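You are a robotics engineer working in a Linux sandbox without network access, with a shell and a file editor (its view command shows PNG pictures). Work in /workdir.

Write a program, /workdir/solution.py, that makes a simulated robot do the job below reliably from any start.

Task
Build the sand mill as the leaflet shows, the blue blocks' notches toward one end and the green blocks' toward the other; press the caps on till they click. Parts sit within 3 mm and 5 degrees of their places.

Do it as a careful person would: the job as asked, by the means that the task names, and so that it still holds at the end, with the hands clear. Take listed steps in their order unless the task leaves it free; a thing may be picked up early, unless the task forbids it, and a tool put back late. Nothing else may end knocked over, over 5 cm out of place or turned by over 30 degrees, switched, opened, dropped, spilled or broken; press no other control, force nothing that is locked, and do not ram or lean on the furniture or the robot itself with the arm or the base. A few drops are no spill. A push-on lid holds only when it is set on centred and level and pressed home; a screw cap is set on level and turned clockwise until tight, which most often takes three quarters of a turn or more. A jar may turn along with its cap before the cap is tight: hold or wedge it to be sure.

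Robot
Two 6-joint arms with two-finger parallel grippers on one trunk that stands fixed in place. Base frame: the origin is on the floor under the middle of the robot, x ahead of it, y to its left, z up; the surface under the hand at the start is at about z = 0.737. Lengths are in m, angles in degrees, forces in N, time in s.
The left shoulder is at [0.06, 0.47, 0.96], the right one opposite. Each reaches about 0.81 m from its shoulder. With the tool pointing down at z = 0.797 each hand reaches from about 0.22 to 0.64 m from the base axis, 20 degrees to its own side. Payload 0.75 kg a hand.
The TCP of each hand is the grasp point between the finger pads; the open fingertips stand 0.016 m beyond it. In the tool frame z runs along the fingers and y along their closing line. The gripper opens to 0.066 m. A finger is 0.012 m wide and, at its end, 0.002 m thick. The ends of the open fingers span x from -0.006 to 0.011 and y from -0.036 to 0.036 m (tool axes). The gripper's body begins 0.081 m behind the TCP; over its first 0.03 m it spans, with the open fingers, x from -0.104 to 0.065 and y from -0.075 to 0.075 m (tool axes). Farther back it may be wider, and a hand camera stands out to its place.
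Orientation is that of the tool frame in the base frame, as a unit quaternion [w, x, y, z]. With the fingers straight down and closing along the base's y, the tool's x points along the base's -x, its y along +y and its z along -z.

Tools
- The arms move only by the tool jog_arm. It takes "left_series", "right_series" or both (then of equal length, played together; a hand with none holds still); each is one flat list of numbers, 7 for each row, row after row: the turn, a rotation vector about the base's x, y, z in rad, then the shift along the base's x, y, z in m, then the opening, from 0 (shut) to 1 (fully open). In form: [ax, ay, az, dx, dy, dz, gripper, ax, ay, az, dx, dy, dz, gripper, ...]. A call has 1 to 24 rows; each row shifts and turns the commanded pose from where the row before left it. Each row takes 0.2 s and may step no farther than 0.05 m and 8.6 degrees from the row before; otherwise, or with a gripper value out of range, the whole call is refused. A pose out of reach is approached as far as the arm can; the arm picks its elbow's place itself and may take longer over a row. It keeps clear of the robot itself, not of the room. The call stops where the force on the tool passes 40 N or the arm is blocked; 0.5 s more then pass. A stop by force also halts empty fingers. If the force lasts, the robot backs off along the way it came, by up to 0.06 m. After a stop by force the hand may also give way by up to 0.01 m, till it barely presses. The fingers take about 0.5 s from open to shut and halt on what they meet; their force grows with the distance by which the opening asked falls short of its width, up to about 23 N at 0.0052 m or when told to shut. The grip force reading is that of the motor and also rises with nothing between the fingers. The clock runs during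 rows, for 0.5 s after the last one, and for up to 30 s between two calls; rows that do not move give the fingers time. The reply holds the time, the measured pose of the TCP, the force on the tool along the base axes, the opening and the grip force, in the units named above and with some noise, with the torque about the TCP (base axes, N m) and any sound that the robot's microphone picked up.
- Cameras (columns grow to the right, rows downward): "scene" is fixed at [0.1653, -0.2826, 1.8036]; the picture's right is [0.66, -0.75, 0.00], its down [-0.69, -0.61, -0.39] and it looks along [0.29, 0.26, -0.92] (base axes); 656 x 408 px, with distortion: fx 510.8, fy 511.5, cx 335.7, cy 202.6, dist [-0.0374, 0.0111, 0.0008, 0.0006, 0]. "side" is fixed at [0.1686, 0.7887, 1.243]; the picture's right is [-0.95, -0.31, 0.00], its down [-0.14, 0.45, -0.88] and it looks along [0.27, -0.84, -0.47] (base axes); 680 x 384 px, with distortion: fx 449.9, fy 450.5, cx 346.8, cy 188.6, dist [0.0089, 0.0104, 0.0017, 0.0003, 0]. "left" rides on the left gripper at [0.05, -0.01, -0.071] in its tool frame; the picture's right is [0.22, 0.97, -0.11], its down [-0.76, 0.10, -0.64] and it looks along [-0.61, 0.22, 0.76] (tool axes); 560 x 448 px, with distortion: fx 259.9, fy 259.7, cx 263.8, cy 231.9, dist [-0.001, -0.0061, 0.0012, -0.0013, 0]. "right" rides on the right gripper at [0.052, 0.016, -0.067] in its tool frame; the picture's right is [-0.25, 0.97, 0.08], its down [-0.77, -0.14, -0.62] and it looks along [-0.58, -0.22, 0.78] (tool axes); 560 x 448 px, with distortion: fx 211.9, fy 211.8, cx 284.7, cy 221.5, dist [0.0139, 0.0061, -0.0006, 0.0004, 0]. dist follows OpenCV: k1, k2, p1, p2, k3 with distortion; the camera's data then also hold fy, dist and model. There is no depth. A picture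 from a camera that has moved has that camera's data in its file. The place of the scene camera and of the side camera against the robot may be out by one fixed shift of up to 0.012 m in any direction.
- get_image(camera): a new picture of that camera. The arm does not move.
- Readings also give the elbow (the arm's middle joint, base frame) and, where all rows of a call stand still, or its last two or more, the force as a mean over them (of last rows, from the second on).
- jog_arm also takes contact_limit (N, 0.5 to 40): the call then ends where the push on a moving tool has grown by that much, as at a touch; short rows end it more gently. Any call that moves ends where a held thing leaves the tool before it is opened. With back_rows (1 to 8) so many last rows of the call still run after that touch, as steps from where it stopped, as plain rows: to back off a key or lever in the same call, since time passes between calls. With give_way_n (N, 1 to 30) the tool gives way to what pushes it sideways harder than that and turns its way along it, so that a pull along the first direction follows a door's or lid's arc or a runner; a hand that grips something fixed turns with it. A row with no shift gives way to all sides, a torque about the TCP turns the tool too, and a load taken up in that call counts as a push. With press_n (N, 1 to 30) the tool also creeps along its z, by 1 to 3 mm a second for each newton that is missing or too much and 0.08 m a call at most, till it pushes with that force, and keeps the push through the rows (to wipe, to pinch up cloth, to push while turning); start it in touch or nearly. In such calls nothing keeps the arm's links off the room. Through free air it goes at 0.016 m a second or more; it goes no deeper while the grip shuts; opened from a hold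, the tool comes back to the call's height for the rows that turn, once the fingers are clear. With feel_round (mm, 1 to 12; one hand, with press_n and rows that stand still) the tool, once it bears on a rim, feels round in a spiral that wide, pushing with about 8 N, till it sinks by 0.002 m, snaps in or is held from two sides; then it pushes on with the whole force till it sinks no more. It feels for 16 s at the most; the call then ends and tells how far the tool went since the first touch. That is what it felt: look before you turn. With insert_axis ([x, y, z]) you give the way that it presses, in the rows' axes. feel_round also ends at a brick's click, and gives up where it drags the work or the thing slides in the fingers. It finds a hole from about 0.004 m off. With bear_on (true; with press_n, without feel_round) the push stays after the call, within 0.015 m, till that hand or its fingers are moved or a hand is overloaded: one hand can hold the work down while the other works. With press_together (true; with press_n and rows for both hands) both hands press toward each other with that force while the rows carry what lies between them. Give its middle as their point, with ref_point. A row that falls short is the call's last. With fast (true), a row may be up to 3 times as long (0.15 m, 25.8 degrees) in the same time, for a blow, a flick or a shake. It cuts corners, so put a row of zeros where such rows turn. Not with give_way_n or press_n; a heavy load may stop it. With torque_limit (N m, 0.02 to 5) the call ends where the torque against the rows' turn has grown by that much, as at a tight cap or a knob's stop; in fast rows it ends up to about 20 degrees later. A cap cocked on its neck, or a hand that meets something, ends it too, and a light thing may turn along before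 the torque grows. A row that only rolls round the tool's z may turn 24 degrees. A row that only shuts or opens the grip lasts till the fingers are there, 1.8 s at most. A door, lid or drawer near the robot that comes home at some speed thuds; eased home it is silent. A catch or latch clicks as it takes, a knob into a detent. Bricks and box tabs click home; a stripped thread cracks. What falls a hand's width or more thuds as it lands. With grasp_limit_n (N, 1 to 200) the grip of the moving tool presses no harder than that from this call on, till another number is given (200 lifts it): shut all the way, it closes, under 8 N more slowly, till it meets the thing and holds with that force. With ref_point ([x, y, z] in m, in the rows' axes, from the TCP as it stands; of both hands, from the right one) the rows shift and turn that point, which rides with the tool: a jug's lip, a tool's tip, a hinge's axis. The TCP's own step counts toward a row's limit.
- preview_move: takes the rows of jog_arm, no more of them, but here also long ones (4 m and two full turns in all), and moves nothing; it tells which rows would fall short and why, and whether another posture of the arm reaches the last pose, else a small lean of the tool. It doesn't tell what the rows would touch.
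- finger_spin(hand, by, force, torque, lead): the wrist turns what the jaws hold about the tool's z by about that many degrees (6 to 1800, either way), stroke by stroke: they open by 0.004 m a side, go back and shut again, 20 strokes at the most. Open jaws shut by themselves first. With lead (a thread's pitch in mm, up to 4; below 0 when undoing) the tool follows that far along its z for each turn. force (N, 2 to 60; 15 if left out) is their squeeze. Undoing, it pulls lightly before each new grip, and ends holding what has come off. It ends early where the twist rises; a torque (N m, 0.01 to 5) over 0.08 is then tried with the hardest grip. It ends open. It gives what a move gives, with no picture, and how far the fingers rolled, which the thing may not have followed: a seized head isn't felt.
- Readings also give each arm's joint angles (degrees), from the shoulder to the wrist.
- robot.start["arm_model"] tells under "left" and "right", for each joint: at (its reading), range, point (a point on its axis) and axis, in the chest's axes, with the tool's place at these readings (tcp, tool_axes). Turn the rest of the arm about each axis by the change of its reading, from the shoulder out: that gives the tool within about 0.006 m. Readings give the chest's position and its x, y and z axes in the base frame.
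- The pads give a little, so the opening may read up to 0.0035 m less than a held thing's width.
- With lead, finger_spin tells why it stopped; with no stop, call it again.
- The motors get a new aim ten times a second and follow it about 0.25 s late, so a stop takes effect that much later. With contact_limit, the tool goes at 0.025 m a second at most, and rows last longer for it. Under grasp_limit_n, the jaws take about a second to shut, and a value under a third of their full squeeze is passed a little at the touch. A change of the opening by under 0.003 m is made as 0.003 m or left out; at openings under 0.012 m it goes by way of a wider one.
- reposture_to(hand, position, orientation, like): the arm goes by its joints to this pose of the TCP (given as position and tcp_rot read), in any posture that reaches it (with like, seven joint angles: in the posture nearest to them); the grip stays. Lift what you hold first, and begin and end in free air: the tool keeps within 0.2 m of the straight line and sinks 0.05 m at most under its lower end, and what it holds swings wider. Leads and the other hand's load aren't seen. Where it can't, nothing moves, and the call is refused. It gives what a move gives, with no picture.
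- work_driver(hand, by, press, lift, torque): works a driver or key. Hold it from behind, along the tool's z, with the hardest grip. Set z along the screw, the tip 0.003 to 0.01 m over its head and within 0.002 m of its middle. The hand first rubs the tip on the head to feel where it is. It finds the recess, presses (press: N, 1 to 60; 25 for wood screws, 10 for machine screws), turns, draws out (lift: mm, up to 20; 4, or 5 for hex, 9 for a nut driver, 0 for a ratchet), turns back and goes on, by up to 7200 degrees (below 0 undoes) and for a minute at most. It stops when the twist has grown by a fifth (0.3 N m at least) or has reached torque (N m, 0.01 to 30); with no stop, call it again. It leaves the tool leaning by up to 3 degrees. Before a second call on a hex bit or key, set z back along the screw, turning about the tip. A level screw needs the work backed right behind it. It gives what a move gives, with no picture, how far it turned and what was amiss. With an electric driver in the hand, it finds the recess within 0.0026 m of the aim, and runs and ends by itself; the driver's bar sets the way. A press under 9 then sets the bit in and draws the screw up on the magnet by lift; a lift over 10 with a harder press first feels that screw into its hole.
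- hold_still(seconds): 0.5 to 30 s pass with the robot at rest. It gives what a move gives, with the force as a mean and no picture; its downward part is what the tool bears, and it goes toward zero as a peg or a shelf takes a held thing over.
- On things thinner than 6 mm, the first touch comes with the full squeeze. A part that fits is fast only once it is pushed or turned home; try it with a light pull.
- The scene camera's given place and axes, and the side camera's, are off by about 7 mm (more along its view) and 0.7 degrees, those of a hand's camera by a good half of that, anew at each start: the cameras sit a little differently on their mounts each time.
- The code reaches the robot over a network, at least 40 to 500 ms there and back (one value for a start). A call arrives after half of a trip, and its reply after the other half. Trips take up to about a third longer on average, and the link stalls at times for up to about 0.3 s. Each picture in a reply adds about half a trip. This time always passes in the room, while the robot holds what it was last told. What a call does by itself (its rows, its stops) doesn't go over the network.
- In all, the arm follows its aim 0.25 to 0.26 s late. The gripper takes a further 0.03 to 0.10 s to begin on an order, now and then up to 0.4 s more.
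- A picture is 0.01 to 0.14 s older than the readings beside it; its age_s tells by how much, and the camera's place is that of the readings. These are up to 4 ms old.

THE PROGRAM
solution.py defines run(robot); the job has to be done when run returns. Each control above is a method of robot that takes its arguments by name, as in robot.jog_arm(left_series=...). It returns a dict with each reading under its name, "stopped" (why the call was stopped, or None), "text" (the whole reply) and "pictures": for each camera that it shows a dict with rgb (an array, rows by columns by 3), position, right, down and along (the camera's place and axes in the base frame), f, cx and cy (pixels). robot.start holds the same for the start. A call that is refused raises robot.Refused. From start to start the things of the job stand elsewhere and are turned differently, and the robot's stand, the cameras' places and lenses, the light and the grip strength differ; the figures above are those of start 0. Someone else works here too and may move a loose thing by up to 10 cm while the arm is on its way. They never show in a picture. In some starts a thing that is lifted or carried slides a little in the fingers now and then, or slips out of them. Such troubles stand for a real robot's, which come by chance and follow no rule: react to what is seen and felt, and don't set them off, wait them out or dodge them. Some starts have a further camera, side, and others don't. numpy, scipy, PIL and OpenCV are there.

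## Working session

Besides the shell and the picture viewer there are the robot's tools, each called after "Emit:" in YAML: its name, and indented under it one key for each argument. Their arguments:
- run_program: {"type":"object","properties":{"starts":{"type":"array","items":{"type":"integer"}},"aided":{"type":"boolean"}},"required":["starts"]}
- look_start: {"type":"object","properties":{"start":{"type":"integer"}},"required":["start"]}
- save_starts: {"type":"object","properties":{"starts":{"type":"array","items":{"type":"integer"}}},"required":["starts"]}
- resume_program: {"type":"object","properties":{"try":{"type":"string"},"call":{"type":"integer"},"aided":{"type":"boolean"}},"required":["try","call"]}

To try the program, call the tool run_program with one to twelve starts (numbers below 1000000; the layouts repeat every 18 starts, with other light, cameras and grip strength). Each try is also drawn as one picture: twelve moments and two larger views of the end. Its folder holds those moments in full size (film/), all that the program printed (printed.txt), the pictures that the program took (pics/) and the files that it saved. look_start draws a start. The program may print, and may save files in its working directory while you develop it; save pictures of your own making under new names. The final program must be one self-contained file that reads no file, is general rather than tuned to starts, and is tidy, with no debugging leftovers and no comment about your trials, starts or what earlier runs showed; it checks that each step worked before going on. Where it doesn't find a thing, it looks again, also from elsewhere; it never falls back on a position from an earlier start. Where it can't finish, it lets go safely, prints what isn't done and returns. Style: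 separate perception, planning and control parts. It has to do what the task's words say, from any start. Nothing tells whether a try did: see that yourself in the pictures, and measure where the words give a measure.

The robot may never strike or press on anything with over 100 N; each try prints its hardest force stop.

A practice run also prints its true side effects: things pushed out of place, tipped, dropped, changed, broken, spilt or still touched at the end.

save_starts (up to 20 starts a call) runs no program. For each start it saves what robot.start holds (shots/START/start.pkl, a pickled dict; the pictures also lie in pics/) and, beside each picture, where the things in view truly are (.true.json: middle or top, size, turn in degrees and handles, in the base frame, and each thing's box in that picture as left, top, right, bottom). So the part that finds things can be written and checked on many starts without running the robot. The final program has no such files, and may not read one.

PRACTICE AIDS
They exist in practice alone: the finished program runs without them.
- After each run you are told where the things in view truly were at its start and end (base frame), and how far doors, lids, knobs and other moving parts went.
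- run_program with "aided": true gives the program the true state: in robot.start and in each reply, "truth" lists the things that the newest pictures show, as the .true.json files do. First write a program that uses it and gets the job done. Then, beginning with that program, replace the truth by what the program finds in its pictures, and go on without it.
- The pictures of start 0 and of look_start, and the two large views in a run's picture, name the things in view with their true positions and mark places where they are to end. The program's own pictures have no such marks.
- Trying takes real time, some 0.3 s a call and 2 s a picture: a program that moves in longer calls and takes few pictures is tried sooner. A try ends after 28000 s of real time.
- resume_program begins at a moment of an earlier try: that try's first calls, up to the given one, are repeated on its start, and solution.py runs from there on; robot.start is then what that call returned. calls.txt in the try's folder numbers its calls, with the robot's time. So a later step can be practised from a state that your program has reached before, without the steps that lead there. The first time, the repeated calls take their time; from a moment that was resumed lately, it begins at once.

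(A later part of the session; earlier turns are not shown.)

```bash
cd /workdir && cat src/25_colours.py src/30_views.py src/40_kinematics.py
```

```text
# =====================================================================================
# Perception: colours, told relative to the table top so that a camera's cast drops out
# =====================================================================================

TABLE_TINT = np.array([-0.19, -0.05, 4.94], np.float32)
PAINTS = np.array([
    # hue, its half range, least and most saturation, least and most brightness
    (147, 24, 0.31, 9.00, -3.0, 1.0),    # blue
    (226, 20, 0.36, 9.00, -3.0, 1.0),    # green
    (62, 32, 0.26, 9.00, -3.0, 1.0),     # purple
    (-10, 38, 0.58, 9.00, -3.0, 1.0),    # red
    (-78, 17, 0.42, 9.00, -3.0, 1.0),    # yellow
    (-35, 35, 0.48, 9.00, -3.0, 1.0),    # orange
    (-20, 100, -1.0, 0.23, -0.7, 2.0),   # white
    (-60, 26, 0.17, 0.75, -1.2, 1.0),    # wood
    (-47, 24, 0.30, 1.05, -2.2, 0.3),    # brown
    (0, 360, -1.0, 0.30, -9.0, -0.55),   # black
    (0, 360, -1.0, 9.00, -9.0, -0.2),    # hole
    (195, 26, 0.10, 0.30, -1.0, 0.5),    # table
    (0, 360, -1.0, 9.00, -9.0, 9.0),     # other
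], np.float32)


def tint(colours):
    """Log red / green, log blue / green and log brightness."""
    logs = np.log(colours + np.float32(10))
    return np.stack([logs[..., 0] - logs[..., 1], logs[..., 2] - logs[..., 1], logs.mean(-1)], -1)


def table_tint(colours, earlier):
    """The commonest tint among colours that may be the table's. A camera's earlier findings narrow the search."""
    usual = np.median(earlier, 0) if len(earlier) > 2 else TABLE_TINT
    tints = tint(colours)
    tints = tints[(norm((tints - usual)[:, :2]) < (0.07 if len(earlier) > 2 else 0.23)) & (tints[:, 2] > 4.1)
                  & (tints[:, 0] + tints[:, 1] < -0.02)]
    if len(tints) < 30:
        return usual
    alike = norm(tints[::5, None, :2] - tints[:, :2]) < 0.04
    return np.median(tints[alike[alike.sum(1).argmax()]], 0)


def likeness(colours, paint, table):
    """From 0 to 1, how much the colours look like the paint."""
    red, blue, light = np.moveaxis(tint(colours) - np.append(0.85 * (table - TABLE_TINT)[:2], table[2]), -1, 0)
    hue, spread, palest, deepest, darkest, lightest = np.moveaxis(PAINTS[paint], -1, 0)
    depth = np.hypot(red, blue)
    margin = np.minimum.reduce([
        np.maximum((spread - abs(wrap(np.degrees(np.arctan2(blue, red)) - hue, 360))) / 12, (0.09 - depth) / 0.05),
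        (depth - palest) / 0.1, (deepest - depth) / 0.1, (light - darkest) / 0.3, (lightest - light) / 0.3])
    return np.clip(margin + 0.5, 0, 1)


def look_alike(paint, other):
    return paint == other or {paint, other} in ({RED, ORANGE}, {WOOD, BROWN}, {WOOD, YELLOW})


# =====================================================================================
# Perception: pictures, and fitting the shapes to their edges
# =====================================================================================

class View(Posed):
    """A picture with its lens and the pose of its camera (x right, y down, z ahead)."""

    def __init__(self, picture, earlier_tints=()):
        axes = np.stack([picture[name] for name in ("right", "down", "along")], 1)
        super().__init__(pose(Rotation.from_matrix(axes).as_matrix(), picture["position"]))
        self.image = picture["rgb"].astype(np.float32)
        self.size = np.array(self.image.shape[1::-1])
        self.focal = np.array([picture["f"], picture.get("fy", picture["f"])])
        self.middle = np.array([picture["cx"], picture["cy"]])
        self.distortion = np.array(picture.get("dist", np.zeros(5)), float)
        self.clear = np.ones(self.image.shape[:2], np.uint8)
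        self.table_tint = table_tint(self._over_table(), earlier_tints)
        self.paint_maps = {}
        self.robot = []                   # the robot's bodies when the picture was taken
        self.arm = self.angles = None     # the arm that bore the camera, and its readings then

    def _over_table(self):
        """A sample of the colours seen toward the middle of the table."""
        pixels = np.mgrid[4:self.size[0]:8, 4:self.size[1]:8].reshape(2, -1).T
        eye, rays = self.frame[:3, 3], self.rays(pixels)
        x, y, _ = (eye + rays * (eye[2] - TABLE_LEVEL) / np.maximum(-rays[:, 2:], 1e-3)).T
        columns, rows = pixels[(x > 0.22) & (x < 0.68) & (abs(y) < 0.55)].T
        return self.image[rows, columns]

    def project(self, points):
        """Pixels of points in the base frame; far outside the picture for those behind it."""
        local = (points - self.frame[:3, 3]) @ self.frame[:3, :3]
        flat = local[..., :2] / np.maximum(local[..., 2:], 1e-4)
        x, y = flat[..., 0], flat[..., 1]
        k1, k2, p1, p2, k3 = self.distortion
        r2 = x * x + y * y
        bend = flat * (r2 * (k1 + r2 * (k2 + r2 * k3)))[..., None] + np.stack(
            [2 * p1 * x * y + p2 * (r2 + 2 * x * x), p1 * (r2 + 2 * y * y) + 2 * p2 * x * y], -1)
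        return (flat + bend * (r2 < 3.5)[..., None]) * self.focal + self.middle

    def rays(self, pixels):
        flat = (np.asarray(pixels, float).reshape(-1, 1, 2) - self.middle) / self.focal
        flat = cv2.undistortPoints(flat, np.eye(3), self.distortion)[:, 0]
        return unit(np.column_stack([flat, np.ones(len(flat))])) @ self.frame[:3, :3].T

    def shows(self, pixels):
        """Which pixels lie in the picture, clear of the camera's own fingers."""
        inside = np.all((pixels > 3) & (pixels < self.size - 4), -1)
        index = np.where(inside[..., None], pixels + 0.5, 0).astype(int)
        return inside & (self.clear[index[..., 1], index[..., 0]] > 0)

    def colours(self, pixels):
        return cv2.remap(self.image, pixels.astype(np.float32), None, cv2.INTER_CUBIC,
                         borderMode=cv2.BORDER_REPLICATE).clip(0, 255)

    def paint_map(self, paint):
        """From 0 to 1, where the picture shows the paint."""
        if paint not in self.paint_maps:
            smooth = cv2.GaussianBlur(self.image, (0, 0), 0.7)
            self.paint_maps[paint] = (likeness(smooth, paint, self.table_tint) * self.clear).astype(np.float16)
        return self.paint_maps[paint]

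    def bare_table(self):
        return cv2.erode((self.paint_map(TABLE) > 0.4).astype(np.uint8), np.ones((3, 3), np.uint8))

    def sample(self, picture, points):
        """A map's values where points appear; 0 for those that don't."""
        pixels = self.project(points)
        shown = self.shows(pixels)
        index = np.where(shown[..., None], pixels + 0.5, 0).astype(int)
        return picture[index[..., 1], index[..., 0]].astype(np.float32) * shown

    def covered(self, bodies, margin):
        """The pixels that bodies cover, and so many more around them."""
        mask = np.zeros(self.image.shape[:2], np.uint8)
        for body in bodies:
            for solid in body.shape.solids:
                pixels = self.project(body.place(solid.corners)).clip(-20000, 20000)
                if abs(pixels).max() < 20000:
                    cv2.fillConvexPoly(mask, cv2.convexHull(pixels.round().astype(np.int32)), 1)
        return cv2.dilate(mask, np.ones((2 * margin + 1,) * 2, np.uint8))


def trace(bodies, origin, rays):
    """What each ray meets first: distance, index of the body, paint (-1: none) and normal."""
    depth = np.full(len(rays), np.inf)
    owner, paint = np.full((2, len(rays)), -1)
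    normal = np.zeros((len(rays), 3))
    for index, body in enumerate(bodies):
        axes = body.frame[:3, :3]
        start, local = (origin - body.frame[:3, 3]) @ axes / body.scale, rays @ axes
        offsets = np.array([solid.centre for solid in body.shape.solids]) - start
        radii = np.array([solid.radius for solid in body.shape.solids])
        along = (local @ offsets.T).max(0, initial=0.0)
        for solid in itertools.compress(body.shape.solids, norm(offsets) ** 2 - along ** 2 < radii ** 2):
            met, distance, face = solid.hit(start, local)
            first = distance * body.scale < depth[met]
            met = met[first]
            depth[met], normal[met] = distance[first] * body.scale, face[first] @ axes.T
            owner[met], paint[met] = index, solid.paint
    return depth, owner, paint, normal


class Outline:
    """Points along those edges of a body that a view should show, and where it shows them."""

    def __init__(self, view, body, bodies, spacing=3.0):
        self.view, self.body = view, body
        bodies = [body] + [other for other in bodies + view.robot if other is not body]
        self.points, self.tangents = self._sample(spacing)
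        eye = view.frame[:3, 3]
        sight = self.places() - eye
        across = unit(np.cross(sight, self.tangents @ body.frame[:3, :3].T)) * 0.6 / view.focal[0]
        rays = unit(np.vstack([unit(sight) - across, unit(sight) + across]))
        depth, owner, paint, normal = (np.stack(np.split(found, 2)) for found in trace(bodies, eye, rays))
        beyond = (depth - norm(sight)) / norm(sight) * view.focal[0]
        own = (owner == 0) & (abs(beyond) < 4)
        crease = np.sum(normal[0] * normal[1], 1) < 0.6
        step = (beyond.max(0) > 12) | (paint[0] != paint[1])
        keep = own.any(0) & (beyond.min(0) > -4) & (crease | step)
        keep &= ~np.isin(paint, (BLACK, OTHER)).all(0)
        self.points, self.tangents, self.paints = self.points[keep], self.tangents[keep], paint[:, keep]
        self.found, self.normals = np.zeros((2, len(self.points), 2))
        self.quality = np.zeros(len(self.points))

    def _sample(self, spacing):
        view, body = self.view, self.body
        solids = [solid for solid in body.shape.solids if solid.paint != OTHER]
        edges = np.vstack([solid.edges for solid in solids])
        normals = np.vstack([solid.edge_normals for solid in solids])
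        eye = (view.frame[:3, 3] - body.frame[:3, 3]) @ body.frame[:3, :3] / body.scale
        facing = np.einsum("ekj,ej->ek", normals, eye - edges[:, 0]) > 0
        sharp = np.sum(normals[:, 0] * normals[:, 1], 1) < 0.75
        edges = edges[(facing[:, 0] != facing[:, 1]) | (sharp & facing.any(1))]
        ranges = norm(edges - eye)
        spans = norm(np.diff(unit(edges - eye), axis=1)[:, 0]) * view.focal[0] / spacing
        ends = np.cumsum(spans)
        marks = np.arange(0.5, spans.sum(), max(1.0, spans.sum() / 900))
        index = np.searchsorted(ends, marks)
        part = 1 - (ends[index] - marks) / spans[index]
        part = part * ranges[index, 0] / (part * ranges[index, 0] + (1 - part) * ranges[index, 1])
        runs = edges[index, 1] - edges[index, 0]
        points = edges[index, 0] + part[:, None] * runs
        shown = view.shows(view.project(body.place(points)))
        return points[shown], unit(runs[shown])

    def places(self):
        return self.body.place(self.points)

    def search(self, reach):
        """Look up to so many pixels across each edge for a step between the right colours."""
        if not len(self.points):
            return
        view, places = self.view, self.places()
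        pixels = view.project(places)
        along = unit(view.project(places + 1e-5 * self.tangents @ self.body.frame[:3, :3].T) - pixels)
        self.normals = np.column_stack([-along[:, 1], along[:, 0]])
        offsets = np.arange(-int(2 * reach) - 4, int(2 * reach) + 5) / 2
        line = pixels[:, None] + offsets[:, None] * self.normals[:, None]
        colour = np.mean([view.colours(line + side * along[:, None]) for side in (-1, 0, 1)], 0)
        change = colour[:, 2:] - colour[:, :-2]
        slope = np.sqrt((change @ (0.3, 0.59, 0.11)) ** 2 + 0.15 * np.sum(change ** 2, -1))
        before, here, after = slope[:, 2:-4], slope[:, 3:-3], slope[:, 4:-2]
        score = (here >= before) & (here > after) * view.shows(line[:, 4:-4])
        score = score * here ** 2 / (here ** 2 + 16) * (here / (here.max(1, keepdims=True) + 1e-6)) ** 0.5
        for side, beside in enumerate((colour[:, 1:-7], colour[:, 7:-1])):
            paint, opposite = self.paints[side], self.paints[1 - side]
            known = (paint >= 0) & (paint != OTHER)
            alike = likeness(beside, np.where(known, paint, opposite)[:, None], view.table_tint)
            score = score * np.where(known[:, None], 0.05 + 0.95 * alike, 1 - 0.6 * alike)
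        best = (score * np.exp(-0.5 * (offsets[4:-4] / reach) ** 2)).argmax(1)
        pick = np.arange(len(best)), best
        peak = (before - after)[pick] / np.minimum((before - 2 * here + after)[pick], -1e-6) / 4
        self.found = pixels + (offsets[4:-4][best] + peak.clip(-0.25, 0.25))[:, None] * self.normals
        self.quality = score[pick] * np.where(self.paints[0] == self.paints[1], 0.5, 1.0)

    def misses(self):
        return np.sum((self.found - self.view.project(self.places())) * self.normals, 1)

    def gradients(self):
        """How each point's pixel moves across its edge for a shift of the point."""
        local = (self.places() - self.view.frame[:3, 3]) @ self.view.frame[:3, :3]
        depth = np.maximum(local[:, 2:], 5 * MM)
        lateral = self.normals * self.view.focal / depth
        ahead = -np.sum(lateral * local[:, :2] / depth, 1)
        return np.column_stack([lateral, ahead]) @ self.view.frame[:3, :3].T

    def confirmed(self):
        """For each point on a border between two colours, whether the picture bears it out."""
        borders = self.paints[0] != self.paints[1]
        leeway = 0.75 + 0.4 * MM * norm(self.gradients())
        return ((abs(self.misses()) < leeway) & (self.quality > 0.15))[borders]

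    def match(self):
        """The share of the borders that the picture bears out; low also if there are few."""
        confirmed = self.confirmed()
        return confirmed.sum() / (len(confirmed) + 3)


class Belief:
    """What is known of some things besides the pictures: misses() should be about 0, give or take 1."""

    def __init__(self, things, misses):
        self.things, self.misses = things, misses

    def rows(self, slots, width):
        before = self.misses()
        rows = np.zeros((len(before), width))
        for thing in (thing for thing in self.things if thing in slots):
            for column, step in enumerate(1e-6 * np.eye(thing.freedom), slots[thing].start):
                thing.nudge(step)
                rows[:, column] = (before - self.misses()) / 1e-6
                thing.nudge(-step)
        return rows


def spreads(turns, shifts):
    return np.concatenate([np.ones(3) * turns * DEG, np.ones(3) * shifts * MM])


def near_values(numbers, values, spread):
    return Belief([numbers], lambda: (values - numbers.values) / spread)


def near_pose(thing, frame, spread, anchor=None):
    """That a thing is near a pose, which may be given in an anchor's frame."""
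    if anchor is None:
        return Belief([thing], lambda: twist_between(thing.frame, frame) / spread)
    return Belief([thing, anchor], lambda: twist_between(inverse(anchor.frame) @ thing.frame, frame) / spread)


def edge_rows(outline, slots, width, tolerance):
    """An outline's least-squares rows. Stray points count little, and a long outline's errors are partly shared."""
    misses, gradients, places = outline.misses(), outline.gradients(), outline.places()
    noise = 0.9 * tolerance * np.sqrt(1 + len(misses) / 100)
    weights = np.sqrt(outline.quality) / (1 + (misses / tolerance) ** 2) / noise
    rows = np.zeros((len(misses), width))
    for thing, sign in ((outline.body, 1), (outline.view, -1)):
        if thing in slots:
            rows[:, slots[thing]] = sign * np.hstack([np.cross(places - thing.frame[:3, 3], gradients), gradients])
    if outline.body.size in slots:
        rows[:, slots[outline.body.size].start] = np.sum(gradients * (places - outline.body.frame[:3, 3]), 1)
    return rows * weights[:, None], misses * weights


def fit(pairs, bodies, beliefs, reaches=(8, 4, 2)):
    """Change the first thing of each belief till the edges match for each pair of a view and a body.

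    The bodies hide one another. Returns the pairs' outlines.
    """
    slots, width = {}, 0
    for thing in dict.fromkeys(belief.things[0] for belief in beliefs):
        slots[thing] = slice(width, width + thing.freedom)
        width += thing.freedom
    for reach in reaches:
        outlines = [Outline(view, body, bodies) for view, body in pairs]
        for outline in outlines:
            outline.search(reach)
        known = np.vstack([belief.rows(slots, width) for belief in beliefs])
        for tolerance in reach * np.array([0.9, 0.6, 0.4, 0.3]):
            seen = [edge_rows(outline, slots, width, tolerance) for outline in outlines if len(outline.points)]
            rows = np.vstack([known] + [rows for rows, _ in seen])
            misses = np.concatenate([belief.misses() for belief in beliefs] + [misses for _, misses in seen])
            step = np.linalg.solve(rows.T @ rows, rows.T @ misses)
            for thing, slot in slots.items():
                thing.nudge(step[slot])
    return outlines


# =====================================================================================
# Models: the arms
# =====================================================================================

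JOINT_AXES = (2, 1, 1, 2, 1, 2)
JOINT_LINKS = np.array([(0, 0, 0), (0, 0, 0), (0.05955, 0, 0.3), (0, 0, 0.2), (0, 0, 0.1), (0, 0, 0.1997)])
JOINT_LOW = np.array([-170, -95, 24, -170, 12, -170]) * DEG
JOINT_HIGH = np.array([170, 69.7, 170, 170, 122, 170]) * DEG
LINK_MASSES = np.array([0.0, 0.8, 0.3, 0.4, 0.3, 0.6])
LINK_CENTRES = np.array([(0, 0, 0), (0.02, 0, 0.2), (0, 0, 0.1), (0, 0, 0.05), (0, 0, 0.045), (-0.01, 0, -0.1)])


def link_frames(shoulder, angles):
    """The frame after each joint; the last is the tool's."""
    frames = [shoulder]
    for joint, (axis, link) in enumerate(zip(JOINT_AXES, JOINT_LINKS)):
        frames.append(frames[-1] @ pose(turn(axis, angles[..., joint]), link))
    return frames[1:]


def jacobian(frames, point):
    axes = np.array([frame[:3, axis] for frame, axis in zip(frames, JOINT_AXES)])
    return np.hstack([axes, np.cross(axes, point - np.array(frames)[:, :3, 3])]).T


def solve_joints(shoulder, tool):
    """Joint angles of tool poses with the elbow up and the wrist bent forward; NaN out of reach."""
    local = inverse(shoulder) @ tool
    wrist = local[..., :3, 3] - JOINT_LINKS[5, 2] * local[..., :3, 2]
    upper, fore = norm(JOINT_LINKS[2]), JOINT_LINKS[3:5, 2].sum()
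    crook = np.arctan2(JOINT_LINKS[2, 0], JOINT_LINKS[2, 2])
    cosine = (norm(wrist) ** 2 - upper ** 2 - fore ** 2) / (2 * upper * fore)
    elbow = np.where(abs(cosine) < 1, np.arccos(cosine.clip(-1, 1)), np.nan)
    waist = np.arctan2(wrist[..., 1], wrist[..., 0])
    lean = (np.arctan2(norm(wrist[..., :2]), wrist[..., 2])
            - np.arctan2(fore * np.sin(elbow), upper + fore * np.cos(elbow)))
    rest = np.swapaxes(turn(2, waist) @ turn(1, lean + elbow), -1, -2) @ local[..., :3, :3]
    return np.stack([waist, lean - crook, elbow + crook,
                     np.arctan2(rest[..., 1, 2], rest[..., 0, 2]),
                     np.arccos(rest[..., 2, 2].clip(-1, 1)),
                     np.arctan2(rest[..., 2, 1], -rest[..., 2, 0])], -1)


def weight_torques(frames):
    """What each joint bears of the arm's own weight, in N m."""
    centres = [carry(frame, centre[None])[..., 0, :] for frame, centre in zip(frames, LINK_CENTRES)]
    torques = []
    for joint, (frame, axis) in enumerate(zip(frames, JOINT_AXES)):
        moment = sum(mass * (centre - frame[..., :3, 3]) for mass, centre in zip(LINK_MASSES[joint:], centres[joint:]))
        torques.append(np.sum(np.cross(moment, -9.81 * UP) * frame[..., :3, axis], -1))
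    return np.stack(torques, -1)


class Arm:
    """What is known of an arm: its readings, how far they are out, and what it holds."""

    ERROR_SPREADS = np.repeat([1 * DEG, 4 * MM, 1.2 * DEG, 2.5 * DEG, 0.3 * DEG, 1.5 * MM], 3)

    def __init__(self, name, start):
        self.name = name
        self.side = 1 if name == "left" else -1
        self.park = np.array([-10 * self.side, -20, 100, 0, 85, 0]) * DEG
        self.shoulder = pose(None, (0.06, 0.47 * self.side, 0.96))
        self.errors = Numbers(*np.zeros(18))    # of the shoulder's pose, the joints' zeros, the tool's pose
        self.slack = np.zeros(6)                # what the last look found beyond these errors
        self.lens = View(start["pictures"][name])
        self.mount = inverse(self.read(start)) @ self.lens.frame
        self.load = self.hold = None            # the part in the fingers and its pose in the tool's frame

    def read(self, reply):
        """Take in a reply's readings; returns the tool's pose as read."""
        read = np.array(reply[self.name + "_joint angles"])[[0, 1, 3, 4, 5, 6]] * DEG
        angles = read * (-self.side, 1, 1, -self.side, 1, -self.side)
        frames = link_frames(self.shoulder, angles)
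        position = np.array(reply[self.name + "_position"])
        self.angles = angles + np.linalg.pinv(jacobian(frames, position)[3:]) @ (position - frames[-1][:3, 3])
        self.opening = reply[self.name + "_grip_width"]
        return pose(Rotation.from_quat(np.roll(reply[self.name + "_tcp_rot"], -1)).as_matrix(), position)

    def frames(self, angles):
        shoulder, zeros, tool = self.errors.values.reshape(3, 6)
        frames = link_frames(twisted(self.shoulder, shoulder), angles + zeros)
        return frames[:-1] + [twisted(frames[-1] @ twisted(pose(), tool), self.slack)]

    def tool(self, angles=None):
        return self.frames(self.angles if angles is None else angles)[-1]

    def solve(self, tools):
        """The joints' readings at which the tool truly has these poses; NaN where it can't."""
        shoulder, zeros, tool = self.errors.values.reshape(3, 6)
        flanges = twisted(tools, -self.slack) @ inverse(twisted(pose(), tool))
        angles = solve_joints(twisted(self.shoulder, shoulder), flanges) - zeros
        return np.where(np.all((angles > JOINT_LOW) & (angles < JOINT_HIGH), -1, keepdims=True), angles, np.nan)

    def hand(self, tools, opening):
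        """The fingers, the palm and the camera, for a tool pose or a stack of them."""
        fingers = [Body(shape, tools @ pose(None, np.multiply.outer(opening, (0, sign / 2, 0))))
                   for shape, sign in zip(FINGERS, SIGNS)]
        return fingers + [Body(PALM, tools), Body(CAMERA, tools @ self.mount)]

    def bodies(self, angles=None, opening=None):
        frames = self.frames(self.angles if angles is None else angles)
        hand = self.hand(frames[-1], self.opening if opening is None else opening)
        return hand + [Body(FOREARM, frames[2]), Body(UPPER_ARM, frames[1])]

    def aim_camera(self, eyes, target, rolls):
        """Tool poses that put the camera at the eyes and show the target clear above the fingers."""
        ahead = unit(target - eyes)
        across = unit(np.cross(UP, target - self.shoulder[:3, 3]))
        across = unit(np.cross(UP, ahead) + 0.1 * across)
        down = unit(np.cross(ahead, across))
        axes = np.stack([np.cross(down, ahead), down, ahead], -1) @ turn(2, rolls) @ turn(0, -23 * DEG)
        return pose(axes, eyes) @ inverse(self.mount)
```

```bash
cd /workdir && cat src/45_world.py
```

```text
# =====================================================================================
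# Perception: what is known of the scene, and how pictures bring it up to date
# =====================================================================================

class TableMap:
    """Where the table is free. What was never seen to be table is taken for a steep hill."""

    CELL = 10 * MM
    CORNER = np.array([0.0, -1.0])
    CELLS = (110, 200)
    PLATFORM_FRONT, PLATFORM_TOP = 0.185, 0.84    # of the robot's own stand

    def __init__(self, level, views=(), parts=()):
        self.level = level
        ground = np.dstack([np.moveaxis(np.indices(self.CELLS), 0, -1) * self.CELL + self.CORNER,
                            np.full(self.CELLS, level)])
        free = np.zeros(self.CELLS, bool)
        for view in views:
            free |= view.sample(view.bare_table(), ground) > 0
        for part in parts:
            free |= part.distance(ground) < 25 * MM
        free = ndimage.binary_opening(ndimage.binary_closing(free, iterations=2), iterations=2)
        patches = ndimage.label(free)[0]
        free = patches == np.bincount(patches[free], minlength=2)[1:].argmax() + 1
        far_things = ndimage.binary_opening(~free & (ground[..., 0] > 0.5), iterations=3)
        free &= ~np.logical_or.accumulate(far_things, 0)
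        self.inland = ndimage.distance_transform_edt(free) * self.CELL
        beyond = ndimage.distance_transform_edt(~free) * self.CELL
        tallest = np.interp(ground[..., 0], (0.40, 0.55), (40 * MM, 280 * MM))
        self.heights = np.where(abs(ground[..., 1]) > 0.62, 8 * beyond, np.minimum(2.5 * beyond, tallest))

    def _at(self, grid, points):
        cells = ((points[..., :2] - self.CORNER) / self.CELL + 0.5).astype(int)
        return grid.take(np.ravel_multi_index(np.moveaxis(cells, -1, 0), self.CELLS, mode="clip"))

    def distance(self, points):
        heights = self._at(self.heights, points)
        platform = np.maximum(points[..., 0] - self.PLATFORM_FRONT, points[..., 2] - self.PLATFORM_TOP)
        return np.minimum((points[..., 2] - self.level - heights) * np.where(heights > 0, 0.5, 1.0), platform)

    def rough_distance(self, points):
        return np.zeros(points.shape[:-1])

    def from_edge(self, points):
        return self._at(self.inland, points)


class World:
    """The parts, the table and the arms, as far as they are known."""

    SEARCH_AREA = np.array([(0.14, -0.80), (0.84, 0.66)])
    SEARCH_CELL = 6 * MM

    def __init__(self, start):
        self.arms = [Arm(name, start) for name in HANDS]
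        self.size = Numbers(1.0)
        self.level = Numbers(TABLE_LEVEL)
        self.parts = []
        self.table = None
        self.tints = {name: [] for name in start["pictures"]}
        self.fixed_cameras = {name: None for name in start["pictures"] if name not in HANDS}

    @property
    def base(self):
        return self.of_kind(BASE)[0]

    @property
    def scale(self):
        return self.size.values[0]

    def of_kind(self, kind):
        return [part for part in self.parts if part.kind is kind]

    def mill(self):
        return [part for part in self.parts if part.kind is BASE or part.seat is not None]

    def seat_frame(self, seat):
        return self.base.frame @ seat.pose(self.scale)

    def work_space(self, frame=None):
        """The room around the mill in which nothing is put down."""
        return Body(WORK_SPACE, self.base.frame if frame is None else frame, self.size)

    def other(self, arm):
        return self.arms[arm is self.arms[0]]

    def nearer_arm(self, *parts):
        return self.arms[int(np.mean([part.middle[1] for part in parts]) < -0.1)]

    def carry_loads(self):
        for arm in self.arms:
            if arm.load:
                arm.load.frame = arm.tool() @ arm.hold

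    def view(self, camera, picture):
        """A picture as a view from the best known pose of its camera."""
        view = View(picture, self.tints[camera][:9])
        self.tints[camera].append(view.table_tint)
        if self.fixed_cameras.get(camera) is not None:
            view.frame = self.fixed_cameras[camera]
        for arm in self.arms:
            if arm.name == camera:
                view.arm, view.angles, view.frame = arm, arm.angles, arm.tool() @ arm.mount
                view.clear = 1 - view.covered(arm.bodies()[:2], 5)
            else:
                view.robot += arm.bodies()
        return view

    def standing(self, kind, stance, yaws, spots):
        """Poses of a part that stands at these spots of the table."""
        rest = kind.stances[stance]
        spots = np.asarray(spots)[..., :2]
        height = np.full(spots.shape[:-1] + (1,), self.level.values[0] + rest[2, 3] * self.scale)
        return pose(turn(2, yaws) @ rest[:3, :3], np.concatenate([spots, height], -1))

    def stands(self, part, turns, shifts):
        """The belief that a part stands on the table near where it is now thought to."""
        yaw, spot = heading(part.frame @ inverse(part.kind.stances[part.stance])), part.frame[:3, 3]
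        spread = spreads(np.array([0.1, 0.1, turns]), np.array([shifts, shifts, 0.3]))
        return Belief([part, self.level, self.size],
                      lambda: twist_between(part.frame, self.standing(part.kind, part.stance, yaw, spot)) / spread)

    def guesses(self, kind, stance, views, count=5):
        """The poses in which a part would best fill a space of its colour that has bare table around it."""
        if kind in WHEELS and stance == 0:
            for rest, x in itertools.product(self.of_kind(WHEEL_REST), REST_SLOTS):
                yield self.standing(kind, 0, heading(rest.frame), rest.place(np.array([[x * MM, 0, 0]]))[0])
        cell, (low, high) = self.SEARCH_CELL, self.SEARCH_AREA
        skin = carry(kind.stances[stance], kind.coat) * self.scale
        ring = ring_around(carry(kind.stances[stance], kind.shape.corners) * self.scale, 15 * MM)
        yaws = kind.yaws(stance, 10)
        cells = np.append(((high - low) / cell).astype(int), round(skin[:, 2].max() / cell) + 1)
        places = np.moveaxis(np.indices(cells, np.float32), 0, -1) * cell + np.append(low, self.level.values)
        votes, voters, bare = np.zeros(cells, np.float32), 0.5, np.zeros(cells[:2], np.float32)
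        for view in views:
            unclaimed = 1 - view.covered([part for part in self.parts if look_alike(part.kind.paint, kind.paint)], 2)
            vote = view.sample((view.paint_map(kind.paint) - 0.6 * view.paint_map(TABLE) + 1) * unclaimed, places)
            votes, voters = votes + vote - (vote > 0), voters + (vote > 0)
            bare = np.maximum(bare, view.sample(view.bare_table(), places[:, :, 0]))
        for part in self.parts:
            bare[part.distance(places[:, :, 0]) < 25 * MM] = 1
        votes = votes / voters
        spots = np.argwhere(ndimage.maximum_filter(votes.max(2), 5) > 0.2)

        def means(grid, points):
            padded = np.pad(grid, ((30, 30), (30, 30), (0, 0)))
            strides = np.array(padded.strides) // padded.itemsize
            offsets = np.round(carry(pose(turn(2, yaws)), points) / cell).astype(int) @ strides
            return np.array([padded.take(((spots + 30) @ strides[:2])[:, None] + turned).mean(1) for turned in offsets])

        around = np.maximum(bare[..., None], 0.6 * (1 - votes[..., :1].clip(0)))
        filled = means(votes, skin).clip(0)
        scores = filled * means(around, ring) ** 2
        for _ in range(count):
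            if scores.max(initial=0) < 0.03:
                return
            near = norm(spots - spots[scores.max(0).argmax()]) * cell < 0.4 * np.ptp(skin[:, :2], axis=0).max() + cell
            local, scores[:, near] = scores * filled ** 2 * near, 0
            for _ in yaws[:3]:
                turned, spot = np.unravel_index(local.argmax(), local.shape)
                yield self.standing(kind, stance, yaws[turned], low + spots[spot] * cell)
                local[abs(wrap(yaws - yaws[turned], yaws[-1] + 10 * DEG)) < 25 * DEG] = 0

    def candidates(self, kind, views, stances=(0,), doubt=(0.3, 1.5)):
        """Parts of a kind that the views show and that aren't known yet, with their outlines; the best first."""
        found = []
        for stance in stances:
            for frame in self.guesses(kind, stance, views):
                if any(norm(frame[:3, 3] - part.frame[:3, 3]) > 80 * MM and outlines[0].match() > 0.75
                       for part, outlines in found):
                    break
                part = Part(kind, frame, self.size, stance)
                seeing = [copy.copy(view) for view in self.seeing(part, views)[:4]]
                beliefs = [self.stands(part, 15, 15)] + [near_pose(view, view.frame, spreads(*doubt)) for view in seeing]
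                spans = [view.focal[0] * norm(kind.shape.high - kind.shape.low) / norm(part.middle - view.frame[:3, 3])
                         for view in seeing]
                reaches = np.geomspace(np.clip(max(spans, default=0) / 8, 10, 30), 2, 6)
                outlines = fit([(view, part) for view in seeing], self.parts, beliefs, reaches)
                if any(outline.match() > 0.55 and painted(outline.view, part, self.parts) > 0.6 for outline in outlines):
                    found.append((part, outlines))
        return sorted(found, key=lambda each: -sum((outline.confirmed() - 0.4).sum() for outline in each[1]))

    def seeing(self, part, views, share=0.25):
        """The views that show a part's colour where it is, those that show most of it first."""
        places = part.place(part.kind.coat)
        shares = [view.sample(view.paint_map(part.kind.paint), places).mean() for view in views]
        areas = [(view.focal[0] / norm(part.middle - view.frame[:3, 3])) ** 2 for view in views]
        return [views[k] for k in np.argsort(np.multiply(shares, areas))[::-1] if shares[k] > share]

    def discover(self, kind, views, stances=(0,)):
        """Add the parts of a kind that are still missing, as far as the views show them."""
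        while len(self.of_kind(kind)) < kind.count:
            found = [part for part, _ in self.candidates(kind, views, stances)
                     if all(np.mean(other.distance(part.place(part.shape.skin)) < MM) < 0.25 for other in self.parts)]
            if not found:
                return
            if kind in BLOCKS and found[0].stance == 0 and notch_evidence(found[0], views, self.parts) < 0:
                found[0].frame = found[0].frame @ pose(turn(2, np.pi))
            self.parts.append(found[0])

    def track(self, views, parts, reaches=(8, 4, 2), doubt=(2, 4)):
        """Fit these parts and the hands to fresh views. Returns how well the best view bears out each part."""
        hands = {arm: Posed(arm.tool()) for arm in self.arms if arm.load in parts or any(view.arm is arm for view in views)}
        beliefs = [near_pose(hand, twisted(hand.frame, -0.3 * arm.slack), spreads(0.35, 1.2)) for arm, hand in hands.items()]
        beliefs += [near_pose(view, view.arm.mount, spreads(0.02, 0.1), hands[view.arm]) if view.arm
                    else near_pose(view, view.frame, spreads(0.05, 0.5)) for view in views]
        holders = {arm.load: arm for arm in hands}
        for part in parts:
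            if part in holders:
                loose = spreads(np.array([1.5, 5, 1.5]), np.array([5, 1.5, 5]))
                beliefs.append(near_pose(part, holders[part].hold, loose, hands[holders[part]]))
            elif part.seat:
                beliefs.append(near_pose(part, part.seat.pose(self.scale), spreads(0.5, 0.6), self.base))
            else:
                beliefs.append(self.stands(part, *doubt))
        outlines = fit([(view, part) for part in parts for view in self.seeing(part, views, 0.03)], self.parts, beliefs, reaches)
        for arm, hand in hands.items():
            arm.slack = twist_between(twisted(arm.tool(), -arm.slack), hand.frame)
            if arm.load in parts:
                arm.hold = inverse(hand.frame) @ arm.load.frame
        for part in self.parts:
            if part.seat and part not in parts:
                part.frame = self.seat_frame(part.seat)
        return {part: max([outline.match() for outline in outlines if outline.body is part], default=0.0) for part in parts}

    def calibration_beliefs(self, views):
        beliefs = [near_values(self.size, 1.0, 0.06), near_values(self.level, TABLE_LEVEL, 10 * MM)]
        beliefs += [near_values(arm.errors, 0.0, arm.ERROR_SPREADS) for arm in self.arms]
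        return beliefs + [on_arm(view) if view.arm else near_pose(view, view.frame, spreads(1, 8)) for view in views]

    def register(self, views):
        """Find the base in each view by itself, and from that a first calibration of arms and cameras."""
        sights = {view: found[0] for view in views if (found := self.candidates(BASE, [view], doubt=(4, 15)))}
        if not all(any(view.arm is arm for view in sights) for arm in self.arms):
            return False
        poses = np.array([part.frame for part, _ in sights.values()])
        apart = norm(poses[:, None, :3, 3] - poses[:, :3, 3]) + 0.2 * abs(wrap(heading(poses)[:, None] - heading(poses), np.pi))
        base = Part(BASE, poses[apart.clip(0, 0.1).sum(1).argmin()], self.size)
        beliefs = self.calibration_beliefs(views) + [self.stands(base, 10, 40)]
        sightings = [sighted(base, view, inverse(outline.view.frame) @ nearest(part.frame @ BASE.symmetries, base.frame))
                     for view, (part, (outline,)) in sights.items()
                     if norm(part.middle - base.middle) < 0.1 and abs(wrap(heading(part.frame) - heading(base.frame), np.pi)) < 15 * DEG]
        while sightings:
            fit([], [], beliefs + sightings, (1, 1))
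            worst = max(sightings, key=lambda sighting: norm(sighting.misses()))
            if norm(worst.misses()) < 5:
                break
            sightings.remove(worst)
        self.parts = [base]
        return True

    def calibrate(self, views):
        """Fit the arms' errors, the cameras, the table's level, the kit's size and all parts together."""
        for view in (view for view in views if not view.arm and len(self.parts) > 1):
            fit([(view, part) for part in self.parts], self.parts, [near_pose(view, view.frame, spreads(1, 8))], (12, 8, 4, 2))
        pairs = [(view, part) for part in self.parts for view in self.seeing(part, views)]
        for reaches in ((5, 3), (2, 2)):
            beliefs = self.calibration_beliefs(views) + [self.stands(part, 10, 20) for part in self.parts]
            pairs = [(outline.view, outline.body) for outline in fit(pairs, self.parts, beliefs, reaches)
                     if outline.match() > 0.4]


def ring_around(points, margin, count=32):
    """Evenly spaced points on the ground around these points."""
    bearings = spins(2, 48)[np.arange(49) % 48, :3, 0]
    hull = points[(bearings @ points.T).argmax(1)] * (1, 1, 0) + margin * bearings
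    marks = np.append(0, np.cumsum(norm(np.diff(hull, axis=0))))
    return np.column_stack([np.interp(np.arange(count) * marks[-1] / count, marks, axis) for axis in hull.T])


def nearest(frames, frame):
    return frames[norm(twist_between(frames, frame)[:, :3]).argmin()]


def on_arm(view):
    """The belief that a hand's camera was where its arm's readings and errors put it."""
    arm = view.arm
    return Belief([view, arm.errors],
                  lambda: twist_between(view.frame, arm.tool(view.angles) @ arm.mount) / spreads(0.2, 0.7))


def sighted(part, view, relative):
    """The belief that a view saw a part at this pose of its own frame, at the part's present size."""
    turned, offset = relative[:3, :3], relative[:3, 3] / part.scale
    spread = spreads(0.5, 1.5) * (1 if view.arm else 3)
    return Belief([part, view, part.size],
                  lambda: twist_between(part.frame, view.frame @ pose(turned, offset * part.scale)) / spread)


def painted(view, part, bodies):
    """The share of a part's visible surface that has the part's colour in a view."""
    places = part.place(part.kind.coat)
    places = places[view.shows(view.project(places))]
    eye = view.frame[:3, 3]
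    _, owner, paint, _ = trace([part] + [body for body in bodies + view.robot if body is not part], eye, unit(places - eye))
    seen = view.sample(view.paint_map(part.kind.paint), places[(owner == 0) & (paint == part.kind.paint)])
    return seen.sum() / (len(seen) + 2)


def notch_evidence(block, views, bodies):
    """Above 0 if the views show the notch where the block's pose has it, below 0 if at the other end."""
    marks = itertools.product((1, -1), (-12, 12, -3, 0, 3), (-5, 0, 5))
    spots = block.place(np.array([(sign * (NOTCH_X + x) * MM, y * MM, block.shape.high[2]) for sign, x, y in marks]))
    evidence = 0.0
    for view in views:
        eye, pixels = view.frame[:3, 3], view.project(spots)
        hidden = trace([body for body in bodies + view.robot if body is not block], eye, unit(spots - eye))[0] < norm(spots - eye)
        if view.shows(pixels).all() and not hidden.any() and unit(eye - spots[0]) @ block.frame[:3, 2] > 0.25:
            light = tint(view.colours(pixels[None]))[..., 2].reshape(2, 5, 3)
            dents = abs(light[:, 2:] - light[:, :2].mean(1, keepdims=True)).mean((1, 2))
            evidence += (dents[0] - dents[1]) * min(1.0, norm(pixels[0] - pixels[3]) / 20)
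    return evidence


def calibrate_mount(arm, shots):
    """Find where a hand's camera truly sits, from pictures of its fingers at several openings."""
    camera = Posed(arm.mount)
    pairs, beliefs = [], [near_pose(camera, arm.mount, spreads(0.25, 4))]
    for picture, opening in shots:
        view = View(picture)
        view.frame = arm.mount
        view.robot = arm.hand(pose(), opening)[:2]
        pairs += [(view, finger) for finger in view.robot]
        beliefs.append(near_pose(view, pose(), spreads(0.01, 0.02), camera))
    outlines = fit(pairs, [], beliefs, (30, 15, 8, 4, 3))
    match = np.mean([outline.match() for outline in outlines])
    if match > 0.5:
        arm.mount = arm.lens.frame = camera.frame
        arm.lens.clear = 1 - arm.lens.covered(arm.hand(pose(), FULL_OPENING)[:2], 5)
    return match > 0.5
```

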